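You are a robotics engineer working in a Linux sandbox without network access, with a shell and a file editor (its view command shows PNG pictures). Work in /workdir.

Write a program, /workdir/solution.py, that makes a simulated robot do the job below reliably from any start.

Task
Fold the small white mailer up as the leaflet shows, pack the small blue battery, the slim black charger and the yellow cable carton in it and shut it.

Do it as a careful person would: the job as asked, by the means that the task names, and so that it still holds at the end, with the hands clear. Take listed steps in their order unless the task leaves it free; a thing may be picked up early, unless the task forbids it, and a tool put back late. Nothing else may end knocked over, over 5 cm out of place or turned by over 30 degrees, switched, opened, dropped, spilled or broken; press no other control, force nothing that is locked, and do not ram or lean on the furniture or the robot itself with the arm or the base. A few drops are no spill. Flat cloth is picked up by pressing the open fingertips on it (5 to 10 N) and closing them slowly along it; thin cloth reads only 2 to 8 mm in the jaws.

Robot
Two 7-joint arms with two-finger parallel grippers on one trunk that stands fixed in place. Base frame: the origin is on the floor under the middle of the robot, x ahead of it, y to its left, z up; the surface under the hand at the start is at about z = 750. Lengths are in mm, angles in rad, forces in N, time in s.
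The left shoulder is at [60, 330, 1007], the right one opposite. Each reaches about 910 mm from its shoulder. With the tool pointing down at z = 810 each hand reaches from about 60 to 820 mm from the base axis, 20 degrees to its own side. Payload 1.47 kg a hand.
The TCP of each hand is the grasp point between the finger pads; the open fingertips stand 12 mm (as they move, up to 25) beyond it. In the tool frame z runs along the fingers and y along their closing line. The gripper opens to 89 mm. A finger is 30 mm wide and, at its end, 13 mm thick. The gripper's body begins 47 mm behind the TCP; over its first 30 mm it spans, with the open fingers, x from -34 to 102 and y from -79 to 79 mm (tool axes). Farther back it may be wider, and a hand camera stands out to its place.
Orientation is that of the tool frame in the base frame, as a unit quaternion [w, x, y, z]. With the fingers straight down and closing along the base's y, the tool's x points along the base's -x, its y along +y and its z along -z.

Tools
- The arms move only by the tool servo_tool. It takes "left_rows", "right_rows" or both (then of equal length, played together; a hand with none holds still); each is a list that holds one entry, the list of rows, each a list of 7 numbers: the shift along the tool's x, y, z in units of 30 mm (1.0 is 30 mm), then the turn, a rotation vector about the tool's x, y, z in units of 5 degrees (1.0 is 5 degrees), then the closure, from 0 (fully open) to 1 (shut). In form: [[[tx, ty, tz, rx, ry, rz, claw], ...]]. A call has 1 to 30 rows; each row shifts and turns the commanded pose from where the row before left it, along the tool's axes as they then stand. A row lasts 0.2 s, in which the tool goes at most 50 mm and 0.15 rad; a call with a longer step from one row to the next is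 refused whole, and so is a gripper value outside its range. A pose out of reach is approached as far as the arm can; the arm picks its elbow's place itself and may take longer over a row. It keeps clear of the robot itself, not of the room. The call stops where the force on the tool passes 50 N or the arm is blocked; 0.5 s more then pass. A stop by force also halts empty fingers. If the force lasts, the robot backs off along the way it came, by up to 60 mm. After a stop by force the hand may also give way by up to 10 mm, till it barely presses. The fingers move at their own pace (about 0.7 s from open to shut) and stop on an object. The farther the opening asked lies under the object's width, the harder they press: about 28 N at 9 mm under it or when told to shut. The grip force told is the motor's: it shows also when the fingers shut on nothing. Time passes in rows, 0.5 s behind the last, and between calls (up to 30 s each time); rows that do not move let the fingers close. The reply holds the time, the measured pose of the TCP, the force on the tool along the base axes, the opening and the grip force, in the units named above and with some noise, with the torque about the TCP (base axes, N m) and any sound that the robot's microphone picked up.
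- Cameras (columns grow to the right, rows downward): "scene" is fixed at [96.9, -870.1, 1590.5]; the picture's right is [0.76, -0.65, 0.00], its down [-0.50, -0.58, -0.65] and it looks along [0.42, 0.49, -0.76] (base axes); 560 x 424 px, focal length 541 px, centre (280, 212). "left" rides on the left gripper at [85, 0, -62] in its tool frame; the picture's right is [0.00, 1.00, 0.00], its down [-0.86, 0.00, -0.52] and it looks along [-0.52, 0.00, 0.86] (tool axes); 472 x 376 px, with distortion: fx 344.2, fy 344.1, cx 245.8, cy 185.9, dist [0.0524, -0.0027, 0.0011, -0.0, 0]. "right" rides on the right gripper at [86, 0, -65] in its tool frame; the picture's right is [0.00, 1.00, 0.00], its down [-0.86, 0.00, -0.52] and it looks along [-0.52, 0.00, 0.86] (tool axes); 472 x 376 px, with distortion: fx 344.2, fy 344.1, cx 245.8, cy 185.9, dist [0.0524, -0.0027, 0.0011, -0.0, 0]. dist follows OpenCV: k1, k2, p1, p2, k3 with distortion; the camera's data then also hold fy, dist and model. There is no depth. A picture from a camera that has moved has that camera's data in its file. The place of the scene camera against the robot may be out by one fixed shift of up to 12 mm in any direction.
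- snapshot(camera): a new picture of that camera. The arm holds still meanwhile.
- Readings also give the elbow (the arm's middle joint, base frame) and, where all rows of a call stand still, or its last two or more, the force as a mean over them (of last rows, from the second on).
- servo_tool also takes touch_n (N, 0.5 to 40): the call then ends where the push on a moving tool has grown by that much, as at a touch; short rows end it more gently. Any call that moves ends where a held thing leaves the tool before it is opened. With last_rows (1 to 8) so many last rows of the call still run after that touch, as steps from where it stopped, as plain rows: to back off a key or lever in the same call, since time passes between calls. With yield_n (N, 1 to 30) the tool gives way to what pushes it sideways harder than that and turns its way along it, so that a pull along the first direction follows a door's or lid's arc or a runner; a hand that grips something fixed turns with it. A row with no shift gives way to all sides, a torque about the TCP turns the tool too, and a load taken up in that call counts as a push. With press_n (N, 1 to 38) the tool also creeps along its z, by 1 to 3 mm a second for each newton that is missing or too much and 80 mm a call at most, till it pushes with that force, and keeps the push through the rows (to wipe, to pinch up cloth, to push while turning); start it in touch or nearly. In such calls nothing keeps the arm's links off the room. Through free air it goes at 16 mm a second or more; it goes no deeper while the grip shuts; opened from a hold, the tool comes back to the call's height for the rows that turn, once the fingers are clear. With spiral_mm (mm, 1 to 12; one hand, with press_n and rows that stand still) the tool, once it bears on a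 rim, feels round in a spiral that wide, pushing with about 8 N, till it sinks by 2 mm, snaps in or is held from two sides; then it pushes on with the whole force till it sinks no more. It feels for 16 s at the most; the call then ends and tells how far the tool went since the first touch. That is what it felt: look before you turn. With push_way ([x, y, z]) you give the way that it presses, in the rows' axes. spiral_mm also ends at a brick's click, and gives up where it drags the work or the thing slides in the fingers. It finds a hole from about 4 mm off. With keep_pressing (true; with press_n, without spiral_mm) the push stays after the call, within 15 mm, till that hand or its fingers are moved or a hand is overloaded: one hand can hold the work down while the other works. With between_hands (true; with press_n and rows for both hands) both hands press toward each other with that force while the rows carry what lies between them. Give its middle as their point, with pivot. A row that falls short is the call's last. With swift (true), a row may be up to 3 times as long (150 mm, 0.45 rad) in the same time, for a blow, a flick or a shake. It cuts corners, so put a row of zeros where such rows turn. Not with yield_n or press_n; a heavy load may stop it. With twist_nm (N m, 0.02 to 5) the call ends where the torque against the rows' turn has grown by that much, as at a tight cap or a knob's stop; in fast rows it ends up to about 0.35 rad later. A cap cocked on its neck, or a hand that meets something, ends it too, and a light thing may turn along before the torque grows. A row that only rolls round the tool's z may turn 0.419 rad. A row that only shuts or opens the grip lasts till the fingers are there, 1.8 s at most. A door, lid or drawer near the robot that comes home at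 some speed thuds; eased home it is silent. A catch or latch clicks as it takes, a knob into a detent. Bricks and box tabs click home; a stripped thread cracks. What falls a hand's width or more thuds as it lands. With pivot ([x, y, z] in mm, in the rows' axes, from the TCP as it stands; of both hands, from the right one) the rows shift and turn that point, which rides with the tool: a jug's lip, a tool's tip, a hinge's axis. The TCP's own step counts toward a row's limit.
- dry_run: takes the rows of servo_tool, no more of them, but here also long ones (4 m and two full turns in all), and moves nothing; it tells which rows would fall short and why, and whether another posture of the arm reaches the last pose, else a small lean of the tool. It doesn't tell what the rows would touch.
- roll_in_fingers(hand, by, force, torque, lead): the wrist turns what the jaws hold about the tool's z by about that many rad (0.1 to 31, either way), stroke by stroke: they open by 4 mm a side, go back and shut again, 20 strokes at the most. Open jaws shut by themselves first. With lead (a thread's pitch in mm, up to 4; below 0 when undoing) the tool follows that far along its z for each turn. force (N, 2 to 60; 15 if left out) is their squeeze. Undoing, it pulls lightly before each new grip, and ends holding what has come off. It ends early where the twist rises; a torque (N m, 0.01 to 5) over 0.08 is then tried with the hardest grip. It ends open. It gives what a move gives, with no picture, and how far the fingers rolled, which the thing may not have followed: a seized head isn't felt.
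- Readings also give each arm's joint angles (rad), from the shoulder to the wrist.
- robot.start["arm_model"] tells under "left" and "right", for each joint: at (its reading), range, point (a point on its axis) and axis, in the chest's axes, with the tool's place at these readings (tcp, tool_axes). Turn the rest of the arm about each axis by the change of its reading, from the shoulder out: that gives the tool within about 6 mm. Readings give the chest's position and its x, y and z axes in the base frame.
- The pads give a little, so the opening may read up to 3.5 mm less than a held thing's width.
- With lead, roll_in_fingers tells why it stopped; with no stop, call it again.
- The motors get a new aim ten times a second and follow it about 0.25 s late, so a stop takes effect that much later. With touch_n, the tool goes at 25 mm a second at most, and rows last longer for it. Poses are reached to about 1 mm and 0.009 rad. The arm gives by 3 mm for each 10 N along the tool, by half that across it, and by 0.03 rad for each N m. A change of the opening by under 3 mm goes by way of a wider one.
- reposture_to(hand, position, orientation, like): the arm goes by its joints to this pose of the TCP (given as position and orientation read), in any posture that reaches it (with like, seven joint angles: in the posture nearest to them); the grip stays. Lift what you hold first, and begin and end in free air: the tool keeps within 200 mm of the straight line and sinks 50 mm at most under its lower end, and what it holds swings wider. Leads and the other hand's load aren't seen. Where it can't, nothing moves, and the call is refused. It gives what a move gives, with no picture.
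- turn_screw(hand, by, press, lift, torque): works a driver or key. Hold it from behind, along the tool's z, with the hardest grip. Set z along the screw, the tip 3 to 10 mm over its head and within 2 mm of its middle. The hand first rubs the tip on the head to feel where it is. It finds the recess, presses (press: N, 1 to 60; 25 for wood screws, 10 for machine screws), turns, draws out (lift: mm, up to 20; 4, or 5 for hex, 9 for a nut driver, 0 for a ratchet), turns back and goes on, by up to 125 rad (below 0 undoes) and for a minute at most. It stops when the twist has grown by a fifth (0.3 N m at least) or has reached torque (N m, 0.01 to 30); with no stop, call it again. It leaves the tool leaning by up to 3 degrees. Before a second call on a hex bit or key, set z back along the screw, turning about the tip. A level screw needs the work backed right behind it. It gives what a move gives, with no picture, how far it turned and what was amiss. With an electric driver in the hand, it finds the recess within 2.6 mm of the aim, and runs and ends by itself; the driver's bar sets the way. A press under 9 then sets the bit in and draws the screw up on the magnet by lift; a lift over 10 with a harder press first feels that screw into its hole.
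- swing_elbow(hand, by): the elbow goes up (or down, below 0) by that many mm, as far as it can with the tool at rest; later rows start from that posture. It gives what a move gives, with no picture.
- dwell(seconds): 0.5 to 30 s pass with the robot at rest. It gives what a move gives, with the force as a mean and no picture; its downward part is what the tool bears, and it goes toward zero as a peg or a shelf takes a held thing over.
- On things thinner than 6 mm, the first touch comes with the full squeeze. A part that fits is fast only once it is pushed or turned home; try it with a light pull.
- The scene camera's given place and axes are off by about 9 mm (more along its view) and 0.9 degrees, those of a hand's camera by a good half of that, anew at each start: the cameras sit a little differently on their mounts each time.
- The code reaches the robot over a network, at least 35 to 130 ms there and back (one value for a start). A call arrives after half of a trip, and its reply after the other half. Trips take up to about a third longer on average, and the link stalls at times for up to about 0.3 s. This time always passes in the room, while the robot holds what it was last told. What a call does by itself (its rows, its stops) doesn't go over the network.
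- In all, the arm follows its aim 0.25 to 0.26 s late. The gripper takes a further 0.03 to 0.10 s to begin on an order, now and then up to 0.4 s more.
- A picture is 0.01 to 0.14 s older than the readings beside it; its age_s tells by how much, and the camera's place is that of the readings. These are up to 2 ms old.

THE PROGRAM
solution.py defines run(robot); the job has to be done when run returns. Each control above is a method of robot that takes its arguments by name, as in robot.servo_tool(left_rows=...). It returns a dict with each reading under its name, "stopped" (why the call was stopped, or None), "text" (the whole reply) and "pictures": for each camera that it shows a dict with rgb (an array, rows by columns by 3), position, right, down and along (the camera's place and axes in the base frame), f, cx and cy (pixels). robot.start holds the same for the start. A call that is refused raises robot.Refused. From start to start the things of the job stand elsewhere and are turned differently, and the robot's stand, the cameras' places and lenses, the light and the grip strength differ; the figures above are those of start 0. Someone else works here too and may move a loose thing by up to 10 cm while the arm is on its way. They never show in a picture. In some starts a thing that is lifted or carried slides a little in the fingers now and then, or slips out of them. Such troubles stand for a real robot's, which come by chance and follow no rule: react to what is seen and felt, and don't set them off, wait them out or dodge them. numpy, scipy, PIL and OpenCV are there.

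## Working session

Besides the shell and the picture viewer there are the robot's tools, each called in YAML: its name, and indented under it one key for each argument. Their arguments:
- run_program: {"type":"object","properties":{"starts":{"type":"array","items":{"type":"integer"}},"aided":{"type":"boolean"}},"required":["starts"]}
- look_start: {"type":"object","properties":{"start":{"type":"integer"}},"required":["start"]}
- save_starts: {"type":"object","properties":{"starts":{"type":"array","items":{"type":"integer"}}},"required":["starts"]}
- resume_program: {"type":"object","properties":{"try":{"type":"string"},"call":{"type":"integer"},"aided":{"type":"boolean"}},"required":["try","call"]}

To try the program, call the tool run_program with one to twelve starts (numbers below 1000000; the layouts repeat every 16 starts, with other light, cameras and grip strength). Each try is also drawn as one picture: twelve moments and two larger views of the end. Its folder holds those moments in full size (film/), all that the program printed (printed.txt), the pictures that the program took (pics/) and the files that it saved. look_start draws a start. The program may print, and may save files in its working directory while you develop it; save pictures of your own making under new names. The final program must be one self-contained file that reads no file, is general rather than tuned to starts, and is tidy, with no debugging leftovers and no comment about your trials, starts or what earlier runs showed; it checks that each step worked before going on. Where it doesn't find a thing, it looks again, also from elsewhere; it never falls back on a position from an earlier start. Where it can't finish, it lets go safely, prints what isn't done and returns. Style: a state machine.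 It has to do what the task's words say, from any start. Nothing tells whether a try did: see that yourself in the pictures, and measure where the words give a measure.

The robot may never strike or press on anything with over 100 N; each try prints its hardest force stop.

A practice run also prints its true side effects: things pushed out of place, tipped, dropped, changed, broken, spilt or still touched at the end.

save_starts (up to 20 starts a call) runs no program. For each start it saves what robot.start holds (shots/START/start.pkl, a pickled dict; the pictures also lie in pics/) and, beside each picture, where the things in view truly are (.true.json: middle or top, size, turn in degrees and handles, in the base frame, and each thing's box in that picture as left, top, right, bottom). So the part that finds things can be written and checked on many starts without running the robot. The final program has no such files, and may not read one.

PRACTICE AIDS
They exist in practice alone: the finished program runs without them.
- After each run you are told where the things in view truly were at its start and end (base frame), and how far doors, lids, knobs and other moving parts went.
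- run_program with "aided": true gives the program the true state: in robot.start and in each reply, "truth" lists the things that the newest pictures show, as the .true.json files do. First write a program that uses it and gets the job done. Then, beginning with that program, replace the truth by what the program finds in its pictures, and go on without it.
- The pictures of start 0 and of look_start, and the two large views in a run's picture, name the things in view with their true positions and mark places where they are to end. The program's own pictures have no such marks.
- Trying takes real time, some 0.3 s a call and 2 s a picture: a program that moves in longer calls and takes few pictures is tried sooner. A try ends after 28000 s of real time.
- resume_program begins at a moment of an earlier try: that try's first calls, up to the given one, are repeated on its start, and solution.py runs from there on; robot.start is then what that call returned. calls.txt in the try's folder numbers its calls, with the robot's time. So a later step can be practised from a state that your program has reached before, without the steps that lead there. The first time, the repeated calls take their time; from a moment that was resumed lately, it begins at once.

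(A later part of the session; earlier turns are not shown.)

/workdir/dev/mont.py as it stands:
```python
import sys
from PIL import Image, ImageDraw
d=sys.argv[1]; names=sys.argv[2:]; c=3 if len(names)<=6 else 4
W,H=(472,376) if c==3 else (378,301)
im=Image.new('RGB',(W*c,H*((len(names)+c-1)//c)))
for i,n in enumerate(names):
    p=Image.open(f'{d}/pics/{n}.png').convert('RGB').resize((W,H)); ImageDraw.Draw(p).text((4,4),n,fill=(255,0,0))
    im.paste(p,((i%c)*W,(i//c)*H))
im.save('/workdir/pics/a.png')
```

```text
Trouble in "shut the lid": the flap is not in the fingers
Trouble in "shut the lid": the flap is not in the fingers
Trouble in "shut the lid": the flap is not in the fingers
Trouble in "shut the lid": the flap is not in the fingers
Not done: shut the lid

start 258: the program ran to its end; ended at 675 s after 350 calls; force stops 0; side effects: none; picture: runs/109_start258/film.png
truly, at the start (base frame, mm): small white mailer middle [385.0, 43.0, 751.0], turned -105.0 degrees; small blue battery middle [581.0, 199.0, 759.0], turned 66.0 degrees; small white mailer inside top [389.0, 42.0, 753.0], turned -105.0 degrees; slim black charger middle [581.0, -183.0, 758.0], turned 5.0 degrees; yellow cable carton middle [589.0, -277.0, 758.0], turned 8.0 degrees; small white mailer left outer wall middle [415.0, 159.0, 751.0], turned to -0.0 degrees (shut 90.0, open 0.0); small white mailer left wall top middle [424.0, 192.0, 751.0], turned to -0.0 degrees (shut 90.0, open 0.0); small white mailer left inner wall middle [433.0, 225.0, 751.0], turned to -0.0 degrees (shut 90.0, open 0.0); small white mailer left back ear middle [491.0, 126.0, 751.0], turned to 0.0 degrees (shut 90.0, open 0.0); small white mailer right inner wall middle [337.0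, -140.0, 751.0], turned to -0.0 degrees (shut 90.0, open 0.0); small white mailer left front ear middle [333.0, 167.0, 751.0], turned to -0.0 degrees (shut 90.0, open 0.0); small white mailer right wall top middle [346.0, -107.0, 751.0], turned to -0.0 degrees (shut 90.0, open 0.0); small white mailer right back ear middle [437.0, -82.0, 751.0], turned to 0.0 degrees (shut 90.0, open 0.0); small white mailer right outer wall middle [355.0, -73.0, 751.0], turned to -0.0 degrees (shut 90.0, open 0.0); small white mailer back wall middle [466.0, 22.0, 751.0], turned to -0.0 degrees (shut 90.0, open 0.0); small white mailer right lid wing middle [519.0, -96.0, 751.0], turned to 0.0 degrees (shut 90.0, open 0.0)
truly, at the end (base frame, mm): small white mailer left wall top middle [388.0, 102.0, 815.0], turned to 86.2 degrees (shut 90.0, open 0.0); small white mailer left outer wall middle [388.0, 105.0, 783.0], turned to 89.6 degrees (shut 90.0, open 0.0); small white mailer left lid wing middle [390.0, 94.0, 789.0], turned to 90.2 degrees (shut 90.0, open 0.0); small white mailer left inner wall middle [388.0, 98.0, 784.0], turned to 93.2 degrees (shut 90.0, open 0.0); small white mailer left front ear middle [356.0, 103.0, 783.0], turned to 89.4 degrees (shut 90.0, open 0.0); small white mailer right wall top middle [383.0, -68.0, 814.0], turned to 94.7 degrees (shut 90.0, open 0.0); small white mailer lid middle [386.0, 17.0, 812.0], turned to 92.1 degrees (shut 90.0, open 0.0); small white mailer right outer wall middle [383.0, -72.0, 783.0], turned to 89.6 degrees (shut 90.0, open 0.0); small white mailer right lid wing middle [385.0, -60.0, 789.0], turned to 90.7 degrees (shut 90.0, open 0.0); small white mailer right front ear middle [351.0, -68.0, 783.0], turned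 to 89.4 degrees (shut 90.0, open 0.0); small white mailer right inner wall middle [383.0, -65.0, 783.0], turned to 84.6 degrees (shut 90.0, open 0.0); small white mailer back wall middle [436.0, 15.0, 783.0], turned to 90.6 degrees (shut 90.0, open 0.0); small white mailer tuck flap middle [337.0, 18.0, 782.0], turned to 87.3 degrees (shut 90.0, open 0.0); small white mailer front wall middle [331.0, 18.0, 783.0], turned to 84.9 degrees (shut 90.0, open 0.0); red switch of the socket block middle [430.0, 455.0, 778.0], turned to -12.0 degrees (shut -12.0, open 12.0); mailer leaflet middle [591.0, -554.0, 883.0], turned -93.0 degrees
truly, parts that move: small white mailer left outer wall turns from 90 (shut) to 0 (open) degrees: -0 at the start, -0 to 90.8 on the way, 89.6 at the end; small white mailer left wall top turns from 90 (shut) to 0 (open) degrees: -0 at the start, -0 to 95.4 on the way, 86.2 at the end; small white mailer left inner wall turns from 90 (shut) to 0 (open) degrees: -0 at the start, -0 to 101.7 on the way, 93.2 at the end; small white mailer left back ear turns from 90 (shut) to 0 (open) degrees: 0 at the start, -41.2 to 172 on the way, 89.5 at the end; small white mailer right inner wall turns from 90 (shut) to 0 (open) degrees: -0 at the start, -0.1 to 109.6 on the way, 84.6 at the end; small white mailer left front ear turns from 90 (shut) to 0 (open) degrees: -0 at the start, -40 to 172 on the way, 89.4 at the end; small white mailer right wall top turns from 90 (shut) to 0 (open) degrees: -0 at the start, -1.1 to 95.3 on the way, 94.7 at the end; small white mailer right back ear turns from 90 (shut) to 0 (open) degrees: 0 at the start, -41.2 to 172 on the way, 89.5 at the end
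The mailer is folded, packed and shut.

start 259: the program ran to its end; ended at 689 s after 344 calls; force stops 0; side effects: none; picture: runs/109_start259/film.png
truly, at the start (base frame, mm): small white mailer middle [473.0, -58.0, 751.0], turned -69.0 degrees; small blue battery middle [569.0, 198.0, 759.0], turned -42.0 degrees; small white mailer inside top [477.0, -56.0, 753.0], turned -69.0 degrees; slim black charger middle [677.0, -167.0, 758.0], turned -6.0 degrees; yellow cable carton middle [684.0, -325.0, 758.0], turned -42.0 degrees; small white mailer right inner wall middle [542.0, -233.0, 751.0], turned to -0.0 degrees (shut 90.0, open 0.0); small white mailer right wall top middle [530.0, -202.0, 751.0], turned to -0.0 degrees (shut 90.0, open 0.0); small white mailer left inner wall middle [404.0, 118.0, 751.0], turned to -0.0 degrees (shut 90.0, open 0.0); small white mailer left wall top middle [417.0, 87.0, 751.0], turned to -0.0 degrees (shut 90.0, open 0.0); small white mailer right outer wall middle [517.0, -169.0, 751.0], turned to -0.0 degrees (shut 90.0, open 0.0); small white mailer left outer wall middle [429.0, 54.0, 751.0], turned to -0.0 degrees (shut 90.0, open 0.0); small white mailer left back ear middle [510.0, 72.0, 751.0], turned to 0.0 degrees (shut 90.0, open 0.0); mailer leaflet middle [601.0, -613.0, 883.0], turned -95.0 degrees; small white mailer right front ear middle [436.0, -188.0, 751.0], turned to -0.0 degrees (shut 90.0, open 0.0); small white mailer right back ear middle [588.0, -128.0, 751.0], turned to 0.0 degrees (shut 90.0, open 0.0); small white mailer left front ear middle [358.0, 13.0, 751.0], turned to -0.0 degrees (shut 90.0, open 0.0)
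truly, at the end (base frame, mm): small white mailer left wall top middle [376.0, 42.0, 815.0], turned to 86.2 degrees (shut 90.0, open 0.0); small white mailer left outer wall middle [376.0, 46.0, 783.0], turned to 89.5 degrees (shut 90.0, open 0.0); small white mailer left lid wing middle [380.0, 34.0, 789.0], turned to 90.2 degrees (shut 90.0, open 0.0); small white mailer left inner wall middle [376.0, 38.0, 784.0], turned to 93.1 degrees (shut 90.0, open 0.0); small white mailer left front ear middle [344.0, 43.0, 784.0], turned to 89.4 degrees (shut 90.0, open 0.0); small white mailer right wall top middle [372.0, -128.0, 814.0], turned to 92.2 degrees (shut 90.0, open 0.0); small white mailer lid middle [377.0, -43.0, 812.0], turned to 93.9 degrees (shut 90.0, open 0.0); small white mailer right outer wall middle [372.0, -131.0, 783.0], turned to 89.5 degrees (shut 90.0, open 0.0); small white mailer right lid wing middle [377.0, -120.0, 789.0], turned to 90.7 degrees (shut 90.0, open 0.0); small white mailer right front ear middle [340.0, -127.0, 784.0], turned to 89.4 degrees (shut 90.0, open 0.0); small white mailer right inner wall middle [372.0, -124.0, 784.0], turned to 87.1 degrees (shut 90.0, open 0.0); small white mailer back wall middle [426.0, -44.0, 783.0], turned to 88.7 degrees (shut 90.0, open 0.0); small white mailer tuck flap middle [327.0, -42.0, 782.0], turned to 85.3 degrees (shut 90.0, open 0.0); small white mailer front wall middle [320.0, -42.0, 783.0], turned to 84.3 degrees (shut 90.0, open 0.0); mailer leaflet middle [601.0, -613.0, 883.0], turned -95.0 degrees
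truly, parts that move: small white mailer right inner wall turns from 90 (shut) to 0 (open) degrees: -0 at the start, -0 to 108.8 on the way, 87.1 at the end; small white mailer right wall top turns from 90 (shut) to 0 (open) degrees: -0 at the start, -1.1 to 94.3 on the way, 92.2 at the end; small white mailer left inner wall turns from 90 (shut) to 0 (open) degrees: -0 at the start, -0 to 109.2 on the way, 93.1 at the end; small white mailer left wall top turns from 90 (shut) to 0 (open) degrees: -0 at the start, -0 to 94.2 on the way, 86.2 at the end; small white mailer right outer wall turns from 90 (shut) to 0 (open) degrees: -0 at the start, -0.1 to 90.9 on the way, 89.5 at the end; small white mailer left outer wall turns from 90 (shut) to 0 (open) degrees: -0 at the start, -0 to 90.7 on the way, 89.5 at the end; small white mailer left back ear turns from 90 (shut) to 0 (open) degrees: 0 at the start, -38 to 172 on the way, 89.4 at the end; small white mailer right front ear turns from 90 (shut) to 0 (open) degrees: -0 at the start, -0.5 to 172 on the way, 89.4 at the end
The mailer is folded, packed and shut.

start 261: the program ran to its end; ended at 715 s after 345 calls; force stops 0; side effects: none; picture: runs/109_start261/film.png
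truly, at the start (base frame, mm): small white mailer middle [436.0, 34.0, 751.0], turned -84.0 degrees; small blue battery middle [587.0, 328.0, 759.0], turned -5.0 degrees; small white mailer inside top [440.0, 34.0, 753.0], turned -84.0 degrees; slim black charger middle [631.0, -311.0, 758.0], turned -91.0 degrees; small white mailer left front ear middle [344.0, 132.0, 751.0], turned to -0.0 degrees (shut 90.0, open 0.0); small white mailer left outer wall middle [424.0, 153.0, 751.0], turned to -0.0 degrees (shut 90.0, open 0.0); small white mailer left wall top middle [420.0, 188.0, 751.0], turned to -0.0 degrees (shut 90.0, open 0.0); small white mailer front wall middle [354.0, 25.0, 751.0], turned to 0.0 degrees (shut 90.0, open 0.0); small white mailer left inner wall middle [417.0, 221.0, 751.0], turned to -0.0 degrees (shut 90.0, open 0.0); small white mailer left back ear middle [506.0, 149.0, 751.0], turned to 0.0 degrees (shut 90.0, open 0.0); small white mailer back wall middle [519.0, 42.0, 751.0], turned to -0.0 degrees (shut 90.0, open 0.0); small white mailer right front ear middle [367.0, -82.0, 751.0], turned to -0.0 degrees (shut 90.0, open 0.0); small white mailer right outer wall middle [449.0, -86.0, 751.0], turned to -0.0 degrees (shut 90.0, open 0.0); small white mailer left lid wing middle [589.0, 150.0, 751.0], turned to 0.0 degrees (shut 90.0, open 0.0); mailer leaflet middle [648.0, -570.0, 883.0], turned -91.0 degrees; small white mailer lid middle [600.0, 51.0, 751.0], turned to -0.0 degrees (shut 90.0, open 0.0)
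truly, at the end (base frame, mm): small white mailer left wall top middle [391.0, 102.0, 815.0], turned to 85.5 degrees (shut 90.0, open 0.0); small white mailer left outer wall middle [391.0, 106.0, 783.0], turned to 89.6 degrees (shut 90.0, open 0.0); small white mailer left lid wing middle [394.0, 94.0, 789.0], turned to 89.6 degrees (shut 90.0, open 0.0); small white mailer left inner wall middle [391.0, 98.0, 784.0], turned to 93.9 degrees (shut 90.0, open 0.0); small white mailer left front ear middle [359.0, 102.0, 784.0], turned to 89.4 degrees (shut 90.0, open 0.0); small white mailer right wall top middle [390.0, -68.0, 815.0], turned to 89.6 degrees (shut 90.0, open 0.0); small white mailer lid middle [392.0, 17.0, 812.0], turned to 92.9 degrees (shut 90.0, open 0.0); small white mailer right outer wall middle [390.0, -72.0, 783.0], turned to 89.5 degrees (shut 90.0, open 0.0); small white mailer right lid wing middle [393.0, -60.0, 789.0], turned to 90.3 degrees (shut 90.0, open 0.0); small white mailer right front ear middle [358.0, -68.0, 784.0], turned to 89.4 degrees (shut 90.0, open 0.0); small white mailer right inner wall middle [390.0, -64.0, 784.0], turned to 89.8 degrees (shut 90.0, open 0.0); small white mailer back wall middle [442.0, 17.0, 783.0], turned to 89.7 degrees (shut 90.0, open 0.0); small white mailer tuck flap middle [342.0, 17.0, 782.0], turned to 86.4 degrees (shut 90.0, open 0.0); small white mailer front wall middle [335.0, 17.0, 782.0], turned to 83.7 degrees (shut 90.0, open 0.0); mailer leaflet middle [648.0, -570.0, 883.0], turned -91.0 degrees
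truly, parts that move: small white mailer left front ear turns from 90 (shut) to 0 (open) degrees: -0 at the start, -36.2 to 172 on the way, 89.4 at the end; small white mailer left outer wall turns from 90 (shut) to 0 (open) degrees: -0 at the start, -0 to 90.7 on the way, 89.6 at the end; small white mailer left wall top turns from 90 (shut) to 0 (open) degrees: -0 at the start, -0.1 to 96.8 on the way, 85.5 at the end; small white mailer front wall turns from 90 (shut) to 0 (open) degrees: 0 at the start, 0 to 149.5 on the way, 83.7 at the end; small white mailer left inner wall turns from 90 (shut) to 0 (open) degrees: -0 at the start, -0 to 106.9 on the way, 93.9 at the end; small white mailer left back ear turns from 90 (shut) to 0 (open) degrees: 0 at the start, -40.4 to 172 on the way, 89.4 at the end; small white mailer back wall turns from 90 (shut) to 0 (open) degrees: -0 at the start, -0 to 152.4 on the way, 89.7 at the end; small white mailer right front ear turns from 90 (shut) to 0 (open) degrees: -0 at the start, -36.2 to 172 on the way, 89.4 at the end
The mailer is folded, packed and shut.

start 262: the program ran to its end; ended at 721 s after 341 calls; force stops 0; side effects: none; picture: runs/109_start262/film.png
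truly, at the start (base frame, mm): small white mailer middle [571.0, 96.0, 751.0], turned -50.0 degrees; small blue battery middle [681.0, 348.0, 759.0], turned 177.0 degrees; small white mailer inside top [574.0, 98.0, 753.0], turned -50.0 degrees; slim black charger middle [795.0, -64.0, 758.0], turned -29.0 degrees; yellow cable carton middle [789.0, -208.0, 758.0], turned -32.0 degrees; small white mailer left inner wall middle [449.0, 240.0, 751.0], turned to -0.0 degrees (shut 90.0, open 0.0); small white mailer left wall top middle [471.0, 214.0, 751.0], turned to -0.0 degrees (shut 90.0, open 0.0); small white mailer left outer wall middle [493.0, 187.0, 751.0], turned to -0.0 degrees (shut 90.0, open 0.0); small white mailer left front ear middle [439.0, 125.0, 751.0], turned to -0.0 degrees (shut 90.0, open 0.0); small white mailer right front ear middle [578.0, -39.0, 751.0], turned to -0.0 degrees (shut 90.0, open 0.0); small white mailer left back ear middle [564.0, 230.0, 751.0], turned to 0.0 degrees (shut 90.0, open 0.0); small white mailer front wall middle [508.0, 42.0, 751.0], turned to 0.0 degrees (shut 90.0, open 0.0); red switch of the socket block middle [530.0, 455.0, 778.0], turned to -12.0 degrees (shut -12.0, open 12.0); small white mailer left lid wing middle [632.0, 278.0, 751.0], turned to 0.0 degrees (shut 90.0, open 0.0); small white mailer right outer wall middle [649.0, 4.0, 751.0], turned to -0.0 degrees (shut 90.0, open 0.0); small white mailer back wall middle [635.0, 149.0, 751.0], turned to -0.0 degrees (shut 90.0, open 0.0)
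truly, at the end (base frame, mm): small white mailer left wall top middle [451.0, 159.0, 815.0], turned to 87.1 degrees (shut 90.0, open 0.0); small white mailer left outer wall middle [451.0, 162.0, 783.0], turned to 89.5 degrees (shut 90.0, open 0.0); small white mailer left lid wing middle [455.0, 150.0, 789.0], turned to 89.8 degrees (shut 90.0, open 0.0); small white mailer left inner wall middle [451.0, 155.0, 784.0], turned to 92.2 degrees (shut 90.0, open 0.0); small white mailer left front ear middle [419.0, 159.0, 784.0], turned to 89.4 degrees (shut 90.0, open 0.0); small white mailer right wall top middle [450.0, -12.0, 814.0], turned to 91.4 degrees (shut 90.0, open 0.0); small white mailer lid middle [453.0, 73.0, 812.0], turned to 93.3 degrees (shut 90.0, open 0.0); small white mailer right outer wall middle [449.0, -15.0, 783.0], turned to 89.5 degrees (shut 90.0, open 0.0); small white mailer right lid wing middle [453.0, -3.0, 789.0], turned to 90.7 degrees (shut 90.0, open 0.0); small white mailer right front ear middle [417.0, -11.0, 784.0], turned to 89.4 degrees (shut 90.0, open 0.0); small white mailer right inner wall middle [450.0, -8.0, 784.0], turned to 88.0 degrees (shut 90.0, open 0.0); small white mailer back wall middle [502.0, 73.0, 783.0], turned to 89.4 degrees (shut 90.0, open 0.0); small white mailer tuck flap middle [402.0, 74.0, 782.0], turned to 86.0 degrees (shut 90.0, open 0.0); small white mailer front wall middle [396.0, 74.0, 783.0], turned to 84.0 degrees (shut 90.0, open 0.0)
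truly, parts that move: small white mailer left inner wall turns from 90 (shut) to 0 (open) degrees: -0 at the start, -0 to 105.9 on the way, 92.2 at the end; small white mailer left wall top turns from 90 (shut) to 0 (open) degrees: -0 at the start, -0 to 96.6 on the way, 87.1 at the end; small white mailer left outer wall turns from 90 (shut) to 0 (open) degrees: -0 at the start, -0 to 90.7 on the way, 89.5 at the end; small white mailer left front ear turns from 90 (shut) to 0 (open) degrees: -0 at the start, -32.7 to 172 on the way, 89.4 at the end; small white mailer right front ear turns from 90 (shut) to 0 (open) degrees: -0 at the start, -32.7 to 172 on the way, 89.4 at the end; small white mailer left back ear turns from 90 (shut) to 0 (open) degrees: 0 at the start, -39.8 to 172 on the way, 89.4 at the end; small white mailer front wall turns from 90 (shut) to 0 (open) degrees: 0 at the start, 0 to 148.7 on the way, 84 at the end; red switch of the socket block turns from -12 (shut) to 12 (open) degrees: -12 at the start, -12 to -12 on the way, -12 at the end
The mailer is folded, packed and shut.

start 264: the program ran to its end; ended at 703 s after 341 calls; force stops 0; side effects: none; picture: runs/109_start264/film.png
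truly, at the start (base frame, mm): small white mailer middle [484.0, 35.0, 751.0], turned -89.0 degrees; small blue battery middle [651.0, 280.0, 759.0], turned -34.0 degrees; small white mailer inside top [488.0, 35.0, 753.0], turned -89.0 degrees; slim black charger middle [575.0, -246.0, 758.0], turned 107.0 degrees; yellow cable carton middle [587.0, -321.0, 758.0], turned -111.0 degrees; small white mailer right inner wall middle [486.0, -154.0, 751.0], turned to 0.0 degrees (shut 90.0, open 0.0); small white mailer right wall top middle [485.0, -120.0, 751.0], turned to -0.0 degrees (shut 90.0, open 0.0); small white mailer right front ear middle [403.0, -74.0, 751.0], turned to -0.0 degrees (shut 90.0, open 0.0); small white mailer right outer wall middle [485.0, -85.0, 751.0], turned to -0.0 degrees (shut 90.0, open 0.0); small white mailer left front ear middle [401.0, 141.0, 751.0], turned to -0.0 degrees (shut 90.0, open 0.0); small white mailer front wall middle [401.0, 34.0, 751.0], turned to 0.0 degrees (shut 90.0, open 0.0); small white mailer left outer wall middle [482.0, 155.0, 751.0], turned to -0.0 degrees (shut 90.0, open 0.0); small white mailer right back ear middle [566.0, -72.0, 751.0], turned to 0.0 degrees (shut 90.0, open 0.0); small white mailer left wall top middle [482.0, 190.0, 751.0], turned to -0.0 degrees (shut 90.0, open 0.0); small white mailer left inner wall middle [481.0, 224.0, 751.0], turned to 0.0 degrees (shut 90.0, open 0.0); small white mailer left back ear middle [564.0, 143.0, 751.0], turned to 0.0 degrees (shut 90.0, open 0.0)
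truly, at the end (base frame, mm): small white mailer left wall top middle [404.0, 97.0, 815.0], turned to 88.5 degrees (shut 90.0, open 0.0); small white mailer left outer wall middle [404.0, 101.0, 783.0], turned to 89.5 degrees (shut 90.0, open 0.0); small white mailer left lid wing middle [407.0, 89.0, 789.0], turned to 90.6 degrees (shut 90.0, open 0.0); small white mailer left front ear middle [372.0, 98.0, 783.0], turned to 89.4 degrees (shut 90.0, open 0.0); small white mailer right wall top middle [401.0, -73.0, 814.0], turned to 94.4 degrees (shut 90.0, open 0.0); small white mailer lid middle [404.0, 12.0, 812.0], turned to 92.9 degrees (shut 90.0, open 0.0); small white mailer right outer wall middle [401.0, -76.0, 783.0], turned to 89.6 degrees (shut 90.0, open 0.0); small white mailer right lid wing middle [404.0, -65.0, 789.0], turned to 90.6 degrees (shut 90.0, open 0.0); small white mailer right front ear middle [369.0, -72.0, 783.0], turned to 89.4 degrees (shut 90.0, open 0.0); small white mailer right inner wall middle [401.0, -69.0, 783.0], turned to 84.9 degrees (shut 90.0, open 0.0); small white mailer back wall middle [454.0, 11.0, 783.0], turned to 89.7 degrees (shut 90.0, open 0.0); small white mailer tuck flap middle [354.0, 13.0, 782.0], turned to 86.4 degrees (shut 90.0, open 0.0); small white mailer front wall middle [348.0, 13.0, 783.0], turned to 84.9 degrees (shut 90.0, open 0.0)
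truly, parts that move: small white mailer right inner wall turns from 90 (shut) to 0 (open) degrees: 0 at the start, -0.1 to 107.2 on the way, 84.9 at the end; small white mailer right wall top turns from 90 (shut) to 0 (open) degrees: -0 at the start, -1 to 95.6 on the way, 94.4 at the end; small white mailer right front ear turns from 90 (shut) to 0 (open) degrees: -0 at the start, -34.1 to 172 on the way, 89.4 at the end; small white mailer right outer wall turns from 90 (shut) to 0 (open) degrees: -0 at the start, -0 to 90.7 on the way, 89.6 at the end; small white mailer left front ear turns from 90 (shut) to 0 (open) degrees: -0 at the start, -34.1 to 172 on the way, 89.4 at the end; small white mailer front wall turns from 90 (shut) to 0 (open) degrees: 0 at the start, 0 to 149.1 on the way, 84.9 at the end; small white mailer left outer wall turns from 90 (shut) to 0 (open) degrees: -0 at the start, -0 to 90.7 on the way, 89.5 at the end; small white mailer right back ear turns from 90 (shut) to 0 (open) degrees: 0 at the start, -38.6 to 172 on the way, 89.4 at the end
The mailer is folded, packed and shut.

start 265: the program ran to its end; ended at 698 s after 342 calls; force stops 0; side effects: none; picture: runs/109_start265/film.png
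truly, at the start (base frame, mm): small white mailer middle [613.0, 115.0, 751.0], turned 3.0 degrees; small blue battery middle [635.0, 436.0, 759.0], turned 129.0 degrees; small white mailer inside top [613.0, 119.0, 753.0], turned 3.0 degrees; slim black charger middle [742.0, -61.0, 758.0], turned -30.0 degrees; yellow cable carton middle [733.0, -169.0, 758.0], turned 28.0 degrees; small white mailer left lid wing middle [504.0, 273.0, 751.0], turned to 0.0 degrees (shut 90.0, open 0.0); small white mailer left back ear middle [501.0, 190.0, 751.0], turned to 0.0 degrees (shut 90.0, open 0.0); small white mailer lid middle [603.0, 280.0, 751.0], turned to -0.0 degrees (shut 90.0, open 0.0); small white mailer left wall top middle [459.0, 106.0, 751.0], turned to -0.0 degrees (shut 90.0, open 0.0); small white mailer left outer wall middle [494.0, 108.0, 751.0], turned to -0.0 degrees (shut 90.0, open 0.0); small white mailer back wall middle [608.0, 198.0, 751.0], turned to -0.0 degrees (shut 90.0, open 0.0); small white mailer left inner wall middle [425.0, 104.0, 751.0], turned to -0.0 degrees (shut 90.0, open 0.0); small white mailer tuck flap middle [599.0, 357.0, 751.0], turned to -0.0 degrees (shut 90.0, open 0.0); small white mailer left front ear middle [511.0, 28.0, 751.0], turned to -0.0 degrees (shut 90.0, open 0.0); small white mailer right lid wing middle [703.0, 285.0, 751.0], turned to 0.0 degrees (shut 90.0, open 0.0); small white mailer right back ear middle [716.0, 203.0, 751.0], turned to 0.0 degrees (shut 90.0, open 0.0)
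truly, at the end (base frame, mm): small white mailer left wall top middle [442.0, 172.0, 815.0], turned to 85.9 degrees (shut 90.0, open 0.0); small white mailer left outer wall middle [443.0, 176.0, 783.0], turned to 89.5 degrees (shut 90.0, open 0.0); small white mailer left lid wing middle [446.0, 164.0, 789.0], turned to 90.2 degrees (shut 90.0, open 0.0); small white mailer left inner wall middle [442.0, 169.0, 784.0], turned to 93.4 degrees (shut 90.0, open 0.0); small white mailer left front ear middle [410.0, 173.0, 784.0], turned to 89.4 degrees (shut 90.0, open 0.0); small white mailer right wall top middle [441.0, 2.0, 814.0], turned to 92.0 degrees (shut 90.0, open 0.0); small white mailer lid middle [444.0, 87.0, 812.0], turned to 93.7 degrees (shut 90.0, open 0.0); small white mailer right outer wall middle [441.0, -1.0, 783.0], turned to 89.5 degrees (shut 90.0, open 0.0); small white mailer right lid wing middle [445.0, 10.0, 789.0], turned to 90.1 degrees (shut 90.0, open 0.0); small white mailer right back ear middle [470.0, 2.0, 782.0], turned to 89.4 degrees (shut 90.0, open 0.0); small white mailer right inner wall middle [441.0, 6.0, 784.0], turned to 87.4 degrees (shut 90.0, open 0.0); small white mailer right front ear middle [409.0, 2.0, 784.0], turned to 89.4 degrees (shut 90.0, open 0.0); small white mailer back wall middle [494.0, 87.0, 783.0], turned to 88.9 degrees (shut 90.0, open 0.0); small white mailer tuck flap middle [394.0, 88.0, 782.0], turned to 85.5 degrees (shut 90.0, open 0.0); small white mailer front wall middle [387.0, 88.0, 783.0], turned to 84.3 degrees (shut 90.0, open 0.0); mailer leaflet middle [689.0, -444.0, 883.0], turned -88.0 degrees
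truly, parts that move: small white mailer left lid wing turns from 90 (shut) to 0 (open) degrees: 0 at the start, 0 to 172 on the way, 90.2 at the end; small white mailer left back ear turns from 90 (shut) to 0 (open) degrees: 0 at the start, -41.4 to 172 on the way, 89.4 at the end; small white mailer lid turns from 90 (shut) to 0 (open) degrees: -0 at the start, -7.1 to 93.7 on the way, 93.7 at the end; small white mailer left wall top turns from 90 (shut) to 0 (open) degrees: -0 at the start, -0 to 96.2 on the way, 85.9 at the end; small white mailer left outer wall turns from 90 (shut) to 0 (open) degrees: -0 at the start, -0 to 90.7 on the way, 89.5 at the end; small white mailer back wall turns from 90 (shut) to 0 (open) degrees: -0 at the start, -0 to 152.8 on the way, 88.9 at the end; small white mailer left inner wall turns from 90 (shut) to 0 (open) degrees: -0 at the start, -0 to 106.9 on the way, 93.4 at the end; small white mailer tuck flap turns from 90 (shut) to 0 (open) degrees: -0 at the start, -0.5 to 111.8 on the way, 85.5 at the end
The mailer is folded, packed and shut.

start 267: the program ran to its end; ended at 709 s after 340 calls; force stops 0; side effects: none; picture: runs/109_start267/film.png
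truly, at the start (base frame, mm): small white mailer middle [580.0, -80.0, 751.0], turned -83.0 degrees; small blue battery middle [708.0, 208.0, 759.0], turned 17.0 degrees; small white mailer inside top [584.0, -79.0, 753.0], turned -83.0 degrees; slim black charger middle [728.0, -272.0, 758.0], turned -133.0 degrees; yellow cable carton middle [795.0, -387.0, 758.0], turned -79.0 degrees; small white mailer left front ear middle [485.0, 17.0, 751.0], turned to -0.0 degrees (shut 90.0, open 0.0); small white mailer left inner wall middle [555.0, 108.0, 751.0], turned to -0.0 degrees (shut 90.0, open 0.0); small white mailer left wall top middle [560.0, 74.0, 751.0], turned to -0.0 degrees (shut 90.0, open 0.0); small white mailer left outer wall middle [564.0, 39.0, 751.0], turned to -0.0 degrees (shut 90.0, open 0.0); small white mailer front wall middle [498.0, -90.0, 751.0], turned to 0.0 degrees (shut 90.0, open 0.0); small white mailer left back ear middle [647.0, 37.0, 751.0], turned to 0.0 degrees (shut 90.0, open 0.0); small white mailer back wall middle [662.0, -69.0, 751.0], turned to -0.0 degrees (shut 90.0, open 0.0); small white mailer right front ear middle [512.0, -197.0, 751.0], turned to -0.0 degrees (shut 90.0, open 0.0); small white mailer left lid wing middle [730.0, 41.0, 751.0], turned to 0.0 degrees (shut 90.0, open 0.0); small white mailer right wall top middle [599.0, -233.0, 751.0], turned to -0.0 degrees (shut 90.0, open 0.0); small white mailer right outer wall middle [595.0, -199.0, 751.0], turned to -0.0 degrees (shut 90.0, open 0.0)
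truly, at the end (base frame, mm): small white mailer left wall top middle [442.0, 111.0, 815.0], turned to 88.1 degrees (shut 90.0, open 0.0); small white mailer left outer wall middle [442.0, 114.0, 783.0], turned to 89.5 degrees (shut 90.0, open 0.0); small white mailer left lid wing middle [446.0, 102.0, 789.0], turned to 90.8 degrees (shut 90.0, open 0.0); small white mailer left inner wall middle [442.0, 107.0, 784.0], turned to 91.3 degrees (shut 90.0, open 0.0); small white mailer left front ear middle [410.0, 110.0, 784.0], turned to 89.4 degrees (shut 90.0, open 0.0); small white mailer right wall top middle [446.0, -60.0, 814.0], turned to 92.3 degrees (shut 90.0, open 0.0); small white mailer lid middle [447.0, 26.0, 812.0], turned to 93.6 degrees (shut 90.0, open 0.0); small white mailer right outer wall middle [446.0, -63.0, 783.0], turned to 89.5 degrees (shut 90.0, open 0.0); small white mailer right lid wing middle [449.0, -51.0, 789.0], turned to 90.4 degrees (shut 90.0, open 0.0); small white mailer right front ear middle [414.0, -60.0, 784.0], turned to 89.4 degrees (shut 90.0, open 0.0); small white mailer right inner wall middle [446.0, -56.0, 784.0], turned to 87.0 degrees (shut 90.0, open 0.0); small white mailer right back ear middle [475.0, -59.0, 782.0], turned to 89.4 degrees (shut 90.0, open 0.0); small white mailer back wall middle [496.0, 27.0, 783.0], turned to 89.0 degrees (shut 90.0, open 0.0); small white mailer tuck flap middle [396.0, 25.0, 782.0], turned to 85.6 degrees (shut 90.0, open 0.0); small white mailer front wall middle [389.0, 25.0, 783.0], turned to 84.2 degrees (shut 90.0, open 0.0)
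truly, parts that move: small white mailer left front ear turns from 90 (shut) to 0 (open) degrees: -0 at the start, -0.7 to 172 on the way, 89.4 at the end; small white mailer left inner wall turns from 90 (shut) to 0 (open) degrees: -0 at the start, -0 to 108.8 on the way, 91.3 at the end; small white mailer left wall top turns from 90 (shut) to 0 (open) degrees: -0 at the start, -0 to 95.2 on the way, 88.1 at the end; small white mailer left outer wall turns from 90 (shut) to 0 (open) degrees: -0 at the start, -0 to 90.7 on the way, 89.5 at the end; small white mailer front wall turns from 90 (shut) to 0 (open) degrees: 0 at the start, 0 to 134.6 on the way, 84.2 at the end; small white mailer left back ear turns from 90 (shut) to 0 (open) degrees: 0 at the start, -38.5 to 172 on the way, 89.4 at the end; small white mailer back wall turns from 90 (shut) to 0 (open) degrees: -0 at the start, -0 to 152 on the way, 89 at the end; small white mailer right front ear turns from 90 (shut) to 0 (open) degrees: -0 at the start, -0.7 to 172 on the way, 89.4 at the end
The mailer is folded, packed and shut.
```

```bash
cd /workdir; cat runs/109_start257/printed.txt; ls runs/109_start257/pics | tail -60 | tr '\n' ' '; sed -n 1010,1175p dev/c_job.py
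```

```text
Trouble in "pack the charger": there was nothing under the fingers
Trouble in "shut the lid": the lid does not go down
Trouble in "shut the lid": the flap is not in the fingers
Trouble in "shut the lid": the flap is not in the fingers
Trouble in "shut the lid": the flap is not in the fingers
Trouble in "shut the lid": the flap is not in the fingers
Trouble in "shut the lid": the flap is not in the fingers
Trouble in "shut the lid": the flap is not in the fingers
Trouble in "shut the lid": the flap is not in the fingers
Not done: shut the lid
117_left.json 117_left.png 125_right.json 125_right.png 147_right.json 147_right.png 154_left.json 154_left.png 170_left.json 170_left.png 210_left.json 210_left.png 218_right.json 218_right.png 248_left.json 248_left.png 249_right.json 249_right.png 253_right.json 253_right.png 264_left.json 264_left.png 265_right.json 265_right.png 269_right.json 269_right.png 278_right.json 278_right.png 284_right.json 284_right.png 290_right.json 290_right.png 296_right.json 296_right.png 305_right.json 305_right.png 312_right.json 312_right.png 317_right.json 317_right.png 322_left.json 322_left.png 329_left.json 329_left.png 334_left.json 334_left.png 342_right.json 342_right.png 349_left.json 349_left.png 354_left.json 354_left.png 362_left.json 362_left.png 369_right.json 369_right.png 374_right.json 374_right.png 378_right.json 378_right.png         hand, self.handled = self.hand_for(thing), thing
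        if thing in self.loose:   # else it may have slipped from the fingers into the mailer
            grasp = self.pick(hand, thing)
            if not push:
                faces = [place.x - math.copysign(other.width / 2, place.x) for other, place in self.packed.items()]
                u = np.clip(sum(faces) / 2, -10, 10)
            try:
                self.lift(hand, thing, grasp)
                self.put(hand, thing, u, push)
            except (Trouble, self.robot.Refused):
                if self.grasps(hand, thing):
                    self.put_back(hand, thing, grasp)
                raise
            del self.loose[thing]
        score, place = self.eyes.find_thing(self.look_inside(hand)[:1], thing, self.hands.frame, 70, packed=True)
        self.hands.saw(thing, score, place) #D
        frame = self.hands.frame
        u, v, _ = frame.local(place.origin)
        if score < 0.5 or abs(v) > CREASE - thing.width / 2 + 5:
            raise Trouble(f'the {thing.name} is not to be seen in the mailer')
        self.packed[thing] = Frame(u, v, wrap(2 * (place.yaw - frame.yaw)) / 2)
        log('packed', np.round(self.packed[thing])) #D

    # ------------------------------------------------------------ the lid

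    def lean_on_wall(self):
        """The right hand holds the mailer down by the top of its side wall, clear of the lid."""
        if self.hands.mock and self.angles.get('flap'): return #D
        if self.hands.force(RIGHT)[2] > 10:
            return
        if not self.angles.get('flap'):   # once folded, the flap hangs over the front wall
            self.hold(LEFT)
        way = corner((85.5, 0, RIM), grip(175, -5, 82), -Z)
        self.travel({RIGHT: [moved(way, 50, 0, 70)]})
        self.own(RIGHT, moved(way, 30, 0, 22), moved(way, 0, 0, 10), slow(way, 2))
        self.hands.press(RIGHT, 22)
        self.hands.say('leaning') #D
        if abs(self.hands.tip(RIGHT)[2] - RIM - TIP[0]) > 5 and not self.hands.mock:
            self.lost = True
            raise Trouble('the side wall is not under the fingers')
        self.release()
        self.travel({LEFT: [tip_at((150, -30, 170), grip(180, 0, 30))]})

    def fold_flap(self):
        """The left hand pinches the flap from its side and rolls it over.  It first draws a leaning lid back."""
        def at(lid, flap, width=0., u=46):
            return tip_at(on_lid(lid, flap, 33) + vec(u, 1, 0), rot(X, lid + flap) @ grip(0, 0, 90), width)

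        self.lean_on_wall()
        start = (self.angles['lid'], self.angles['flap']) if self.angles.get('flap') else (0, 0)
        self.travel({LEFT: [tip_at((190, 20, 200), grip(90, 0, 45)), at(0, 0, 50, 150),
                            at(*start, 50, 150), at(*start, 50, 100)]})
        self.own(LEFT, at(*start, 50), *(at(*start, width) for width in (30, 15, 0, 0, 0)))
        self.hands.say('pinched') #D
        if not 1.2 < self.hands.width(LEFT) < 6 and not self.hands.mock:
            raise Trouble('the flap is not in the fingers')
        if start[0] > 20:
            self.own(LEFT, *(at(lid, start[1]) for lid in np.linspace(start[0], -25, 10)), at(-10, start[1]))
            self.hands.say('drawn back') #D
        self.own(LEFT, *(at(0, flap) for flap in np.arange(92, start[1], -7.7)[::-1]))
        self.hands.say('flap', tf=90) #D
        self.own(LEFT, *(at(0, flap) for flap in np.linspace(85, 48, 6)),
                 at(0, 48, 12), at(0, 48, 24), at(0, 48, 24), at(0, 48, 24, 110))
        self.hands.say('let go', tf=45) #D
        self.angles.update(lid=0., flap=45.)

    def shut_lid(self):
        """Fingers astride the crease fold the flap under and steer it in behind the front wall; then they press."""
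        hands = self.hands

        def astride(lid, flap, along=35, steepest=-30.):
            front, rear = on_lid(lid, flap, along, CARD / 2), on_lid(lid, flap, -34, 3.5)
            tilt, width = rot(X, max(steepest, heading((rear - front)[1:]))), min(56., norm(rear - front))
            return tip_at(front + tilt @ Y * width / 2 - 6 * X, tilt @ grip(180), width, 2)

        def on_top(lid, tilt, width=0., back=34., rows=2):
            """The rear finger is on the lid."""
            R = rot(X, tilt)
            return tip_at(on_lid(lid, 0, -back, CARD / 2) - R @ Y * width / 2 - 6 * X, R @ grip(180), width, rows)

        if self.angles['lid'] > 20:
            self.fold_flap()
        self.lean_on_wall()
        above = moved(astride(-7, 46, steepest=-20.), 0, 0, 35)
        self.travel({LEFT: [moved(above, 130, 0, 0)]})
        self.own(LEFT, above, moved(astride(-7, 46), 0, 0, 10))
        hands.say('above') #D
        self.own(LEFT, *(astride(*angles) for angles in ((0, 53), (7, 63), (12, 76), (16, 90), (20, 104), (30, 109))))
        hands.say('under', l=25, tf=110) #D
        if hands.force(LEFT)[2] > 10 or hands.tip(LEFT)[2] > 135:
            raise Trouble('the fingers slid off the flap')
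        self.angles.update(lid=45., flap=52.)   # as they spring back unless the flap gets in
        self.own(LEFT, *(astride(*angles) for angles in (
            (42, 110), (52, 110), (57, 110), (61, 110), (66, 107), (70, 103, 27), (74, 97, 20), (77, 91, 15))))
        hands.say('steered', l=72, tf=105) #D
        self.own(LEFT, on_top(77, 5, 48), on_top(77, -10, 50), on_top(77, -20, 50),
                 *(on_top(77, -20, width, rows=1) for width in (35, 18, 0, 0)))
        hands.say('on top', l=76, tf=100) #D
        for lid in (84, 88, 92, 95, 98, 101):
            self.own(LEFT, on_top(lid, min(0, lid - 92), back=26))
            hands.say(f'lid {lid}', l=min(lid, 90), tf=90) #D
            if hands.force(LEFT)[2] > (12 if hands.tip(LEFT)[2] < RIM + 2 else 6):
                break
        height = hands.tip(LEFT)[2]
        hands.move(LEFT, hands.aim(LEFT, 12 * Z, rows=4), hands.aim(LEFT, 90 * Z, rows=3))
        hands.move(RIGHT, hands.aim(RIGHT, 25 * Z, rows=3), hands.aim(RIGHT, (60, 0, 70), rows=2))
        hands.say('free') #D
        if height > RIM + 1 and not hands.mock:
            raise Trouble('the lid does not go down')
        self.travel({LEFT: [viewing((0, 0, RIM), grip(175, 0, 75), 300)],
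                     RIGHT: [tip_at((220, 0, 180), grip(175, 0, 30))]})
        shut = {**self.angles, 'back': 90., 'lid': 90., 'flap': 90.}
        hands.say('end') #D
        if self.eyes.stands_out(self.eyes.view(LEFT), hands.frame, shut, {'lid': 68.}) > 0.5:
            raise Trouble('the lid has sprung open')


STEPS = (
    ('find the mailer', Job.survey),
    ('fold the front wall', Job.fold_front_wall),
    ('break the back crease', Job.break_back_crease),
    ('carry the blank', Job.carry),
    ('fold the back wall', Job.fold_back_wall),
    ('fold the right ears', Job.fold_ears, RIGHT),
    ('fold the left ears', Job.fold_ears, LEFT),
    ('fold the left side', Job.fold_side, LEFT),
    ('fold the right side', Job.fold_side, RIGHT),
    ('pack the charger', Job.pack, CHARGER, -17., -1),
    ('pack the cable carton', Job.pack, CARTON, 15., 1),
    ('pack the battery', Job.pack, BATTERY, 0., 0),
    ('fold the left wing', Job.fold_wing, LEFT),
    ('fold the right wing', Job.fold_wing, RIGHT),
    ('fold the flap', Job.fold_flap),
    ('shut the lid', Job.shut_lid))
TRIES = 8


def run(robot):
    job, names = Job(robot), [step[0] for step in STEPS]
    state, failures = 0, dict.fromkeys(names, 0)
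    while state < len(STEPS):
        name, step, *arguments = STEPS[state]
        log('==', name, 'cpu %.0f' % time.process_time()) #D
        if name == STOP: return #D
        try:
            if job.lost or job.doubts:
                job.survey()
            step(job, *arguments)
            state, job.doubts = state + 1, []
        except (Trouble, robot.Refused) as trouble:
            print(f'Trouble in "{name}": {trouble}')
            log('TROUBLE', trouble); job.hands.say('trouble') #D
            failures[name] += 1
            job.loose = {}
            try:
                job.withdraw()
            except (Trouble, robot.Refused):
                failures[name] = TRIES
            if failures[name] >= TRIES:
                print('Not done: ' + ', '.join(names[state:]))
                return
            state = names.index(getattr(trouble, 'back_to', None) or name)
    print('The mailer is folded, packed and shut.')
```

View /workdir/runs/109_start257/film.png

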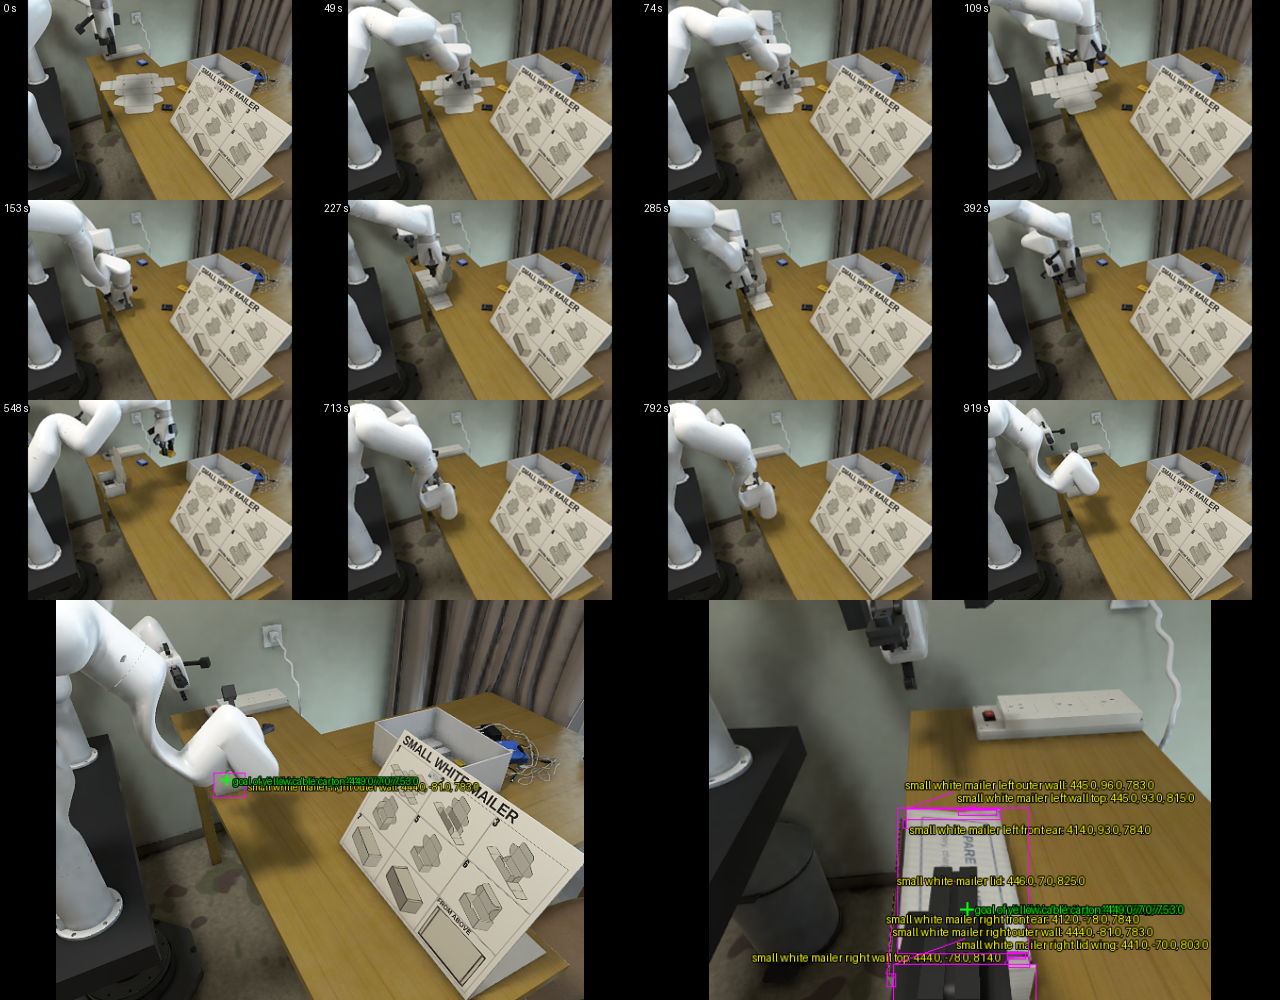

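```bash
cd /workdir && sed -n 318,345p runs/109_start257/calls.txt | cut -c1-200; python3 dev/mont.py runs/109_start257 322_left 329_left 334_left 342_right 349_left 354_left; grep -n "def find_thing" -A48 dev/b_eyes.py; grep -n "^CREASE\|^RIM\|^CARD\|^OVER_LID\|^TIP" dev/*.py | head; grep -n "def approach" -A32 dev/c_job.py
```

```text
318 656.0 s servo_tool
319 657.0 s servo_tool
320 658.0 s servo_tool
321 658.8 s servo_tool
322 658.8 s snapshot
323 660.8 s servo_tool
324 665.8 s servo_tool
325 667.8 s servo_tool
326 669.4 s servo_tool
327 669.4 s snapshot
328 670.4 s servo_tool
329 671.4 s servo_tool
330 672.2 s servo_tool
331 672.2 s snapshot
332 673.8 s servo_tool
333 675.3 s servo_tool
334 676.5 s servo_tool
335 677.5 s servo_tool
336 680.0 s servo_tool
337 681.4 s servo_tool
338 688.0 s servo_tool
339 690.6 s servo_tool
340 695.9 s servo_tool
341 700.1 s servo_tool
342 704.5 s servo_tool
343 707.0 s servo_tool
344 710.5 s servo_tool
345 711.7 s servo_tool
336:    def find_thing(views, thing, near, span, packed=False):
337-        """The score and the place of a thing; its width lies along the place's yaw."""
338-        def images(view):
339-            colour = view.colour(thing.colour, near, packed)
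340-            whole = view.smoothed(colour, cv2.MORPH_CLOSE, near, thing.label)
341-            bare = ramp(view.pale, 0.86, 0.74) if span > 100 else 1   # a wide search keeps to the bare table
342-            ground = (1 - colour) * bare
343-            return 2 * whole - 1, 2 * ground - 1
344-
345-        top = np.array([(x * thing.width / 2, y * thing.length / 2, thing.height)
346-                        for x, y in ((-1, -1), (1, -1), (1, 1), (-1, 1))])
347-        low = top - Z * (5 if thing.name == CARTON.name else thing.height)   # its sides are as dark as the table
348-        outlines = [top] + [np.array([top[i - 1], top[i], low[i], low[i - 1]]) for i in range(4)]
349-        place = search(views, images, outlines, near, span, range(0, 180, 12), 3., 9)[1]
350-        return search(views, images, outlines, place, 12, place.yaw + np.arange(-9, 9.1, 1.5), 1., 7)
351-
352-    def spot_thing(self, view, thing, near):
353-        """A wide search.  A very clear match counts even where the thing lies against something else."""
354-        score, place = self.find_thing([view], thing, near, 280)
355-        return max(score, self.find_thing([view], thing, place, 12)[0] - 0.15), place
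356-
dev/a_base.py:28:TIP = (15., 8.3)                      # half sizes of the shut fingertips
dev/a_base_swing.py:28:TIP = (15., 8.3)                      # half sizes of the shut fingertips
dev/b_eyes.py:4:CARD = 2.8
dev/b_eyes.py:5:CREASE = 51.6      # of the front and the back wall, from the middle of the floor
dev/b_eyes.py:8:RIM = 66.          # height of the folded side walls
dev/b_eyes.py:64:CARD_TINT = vec(1., 1., 0.95)   # red, green and blue of the card in a picture without a colour cast
dev/b_eyes_old.py:4:CARD = 2.8
dev/b_eyes_old.py:5:CREASE = 51.6      # of the front and the back wall, from the middle of the floor
dev/b_eyes_old.py:8:RIM = 66.          # height of the folded side walls
dev/c_job.py:16:OVER_LID = 245.
419:    def approach_blank(self, plan, spot, target):
420-        """One hand presses the blank down at a spot, and the other looks whether it is still there."""
421-        hands, holder = self.hands, OTHER[plan.worker]
422-        self.over_blank(plan, spot, target, plan.lift[0])
423-        self.look(plan.worker)
424-        hands.move(holder, mirrored(holding(spot, plan.azimuth, 30), plan.side))
425-        self.land(holder, mirrored(holding(spot, plan.azimuth, CARD), plan.side), 30, above=14)
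426-        hands.say('held') #D
427-        if self.look(plan.worker)[1] > 12:
428-            raise Trouble('the blank has been moved')
429-
430-    def lever(self, plan):
431-        """Pushes on the front wall's edge and lifts it by friction.  Returns the angle that it reached."""
432-        hands, worker, holder, push = self.hands, plan.worker, OTHER[plan.worker], 14.
433-        way = mirrored(corner((22, -CREASE - WALL - 4, 0), grip(plan.lift[0]), Y), plan.side)
434-        hands.move(worker, moved(way, 0, -4, 45), moved(way, 0, 0, 18), moved(way, 0, 0, 5),
435-                   slow(moved(way, 0, 0, -0.6), 2))
436-        for _ in range(8):
437-            height = hands.tip(worker)[2]
438-            lift = 0.7 if hands.force(worker)[2] > 2.5 else 0.3 - height if height > 0.5 else 0.
439-            hands.go({worker: [hands.aim(worker, (0, 3.5, lift), rows=2)],
440-                      holder: [hands.bearing(holder, vec(0, 3 - 0.4 * hands.force(worker)[1], 32))]})
441-            hands.say('push') #D
442-            if hands.mock: return 50. #D
443-            if -hands.force(worker)[1] > 0.7 * push:
444-                break
445-        else:
446-            return 0.
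447-        start, angle = hands.tip(worker), 0.
448-        for count in range(14):
449-            out, further = rot(X, -angle) @ -Y, rot(X, -angle - min(4 + 3.5 * count, 12, 52 - angle)) @ -Y
450-            shift = (WALL - push / 1.6) * (further - out) - out * np.clip((push - hands.force(worker) @ out) / 2, -3, 4)
451-            hands.move(worker, hands.aim(worker, shift, rows=3))
--
831:    def approach(self, hand, thing, way):
832-        """Goes near a way in a thing's frame and finds the thing anew.  Returns the way in the mailer's frame."""
833-        before = self.loose[thing]
834-        self.hands.travel({hand: descent(self.within(before, way))})
835-        views = [self.eyes.view(hand)]
836-        score, place = self.eyes.find_thing(views, thing, before, 45)
837-        self.hands.saw(thing, score, place); self.hands.keep('closer', views, frame=tuple(before), thing=thing.name) #D
838-        place = place._replace(yaw=before.yaw + wrap(2 * (place.yaw - before.yaw)) / 2)
839-        if score < 0.45 or norm(place.origin - before.origin) > 20 or abs(place.yaw - before.yaw) > 20:
840-            missed, self.missed = self.missed, before
841-            if norm(missed.origin - before.origin) > 6:
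842-                raise Trouble(f'the {thing.name} is not where it was')
843-            place = before   # a new search has found it there again, so it is the close view that misleads
844-        self.loose[thing] = place
845-        return self.within(place, way)
846-
847-    def free_places(self, hand, thing, mailer):
848-        """Rated places where a thing can be grasped, and to which the way is free with the mailer standing as given."""
849-        start, goals = self.loose[thing], []
850-        obstacles = self.obstacles(thing, start, mailer)
851-        for distance, azimuth in itertools.product((45, 85, 125, 165, 205), range(60, 301, 20)):
852-            path = start.origin + np.linspace(0.25, 1, 4)[:, None] * distance * flat(azimuth)
853-            goal = Frame(*path[-1, :2], start.yaw)
854-            margin = min(min(distances(path, cuboid).min() for cuboid in obstacles) - thing.length / 2, 15)
855-            if margin > -10 and goal.x > self.edge + 60:
856-                goals.append((min(margin, self.best_grasp(hand, thing, goal)[0]) - distance / 20, goal))
857-        if not goals:
858-            raise Trouble(f'the {thing.name} is hemmed in')
859-        return top_rated(goals, 12)
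860-
861-    def plan_drag(self, hand, thing, goals):
862-        """Chooses a goal and a pose on top of a thing for which the arm has room.  To reach far, the hand leans far."""
863-        def rating(place, lean, way):
```

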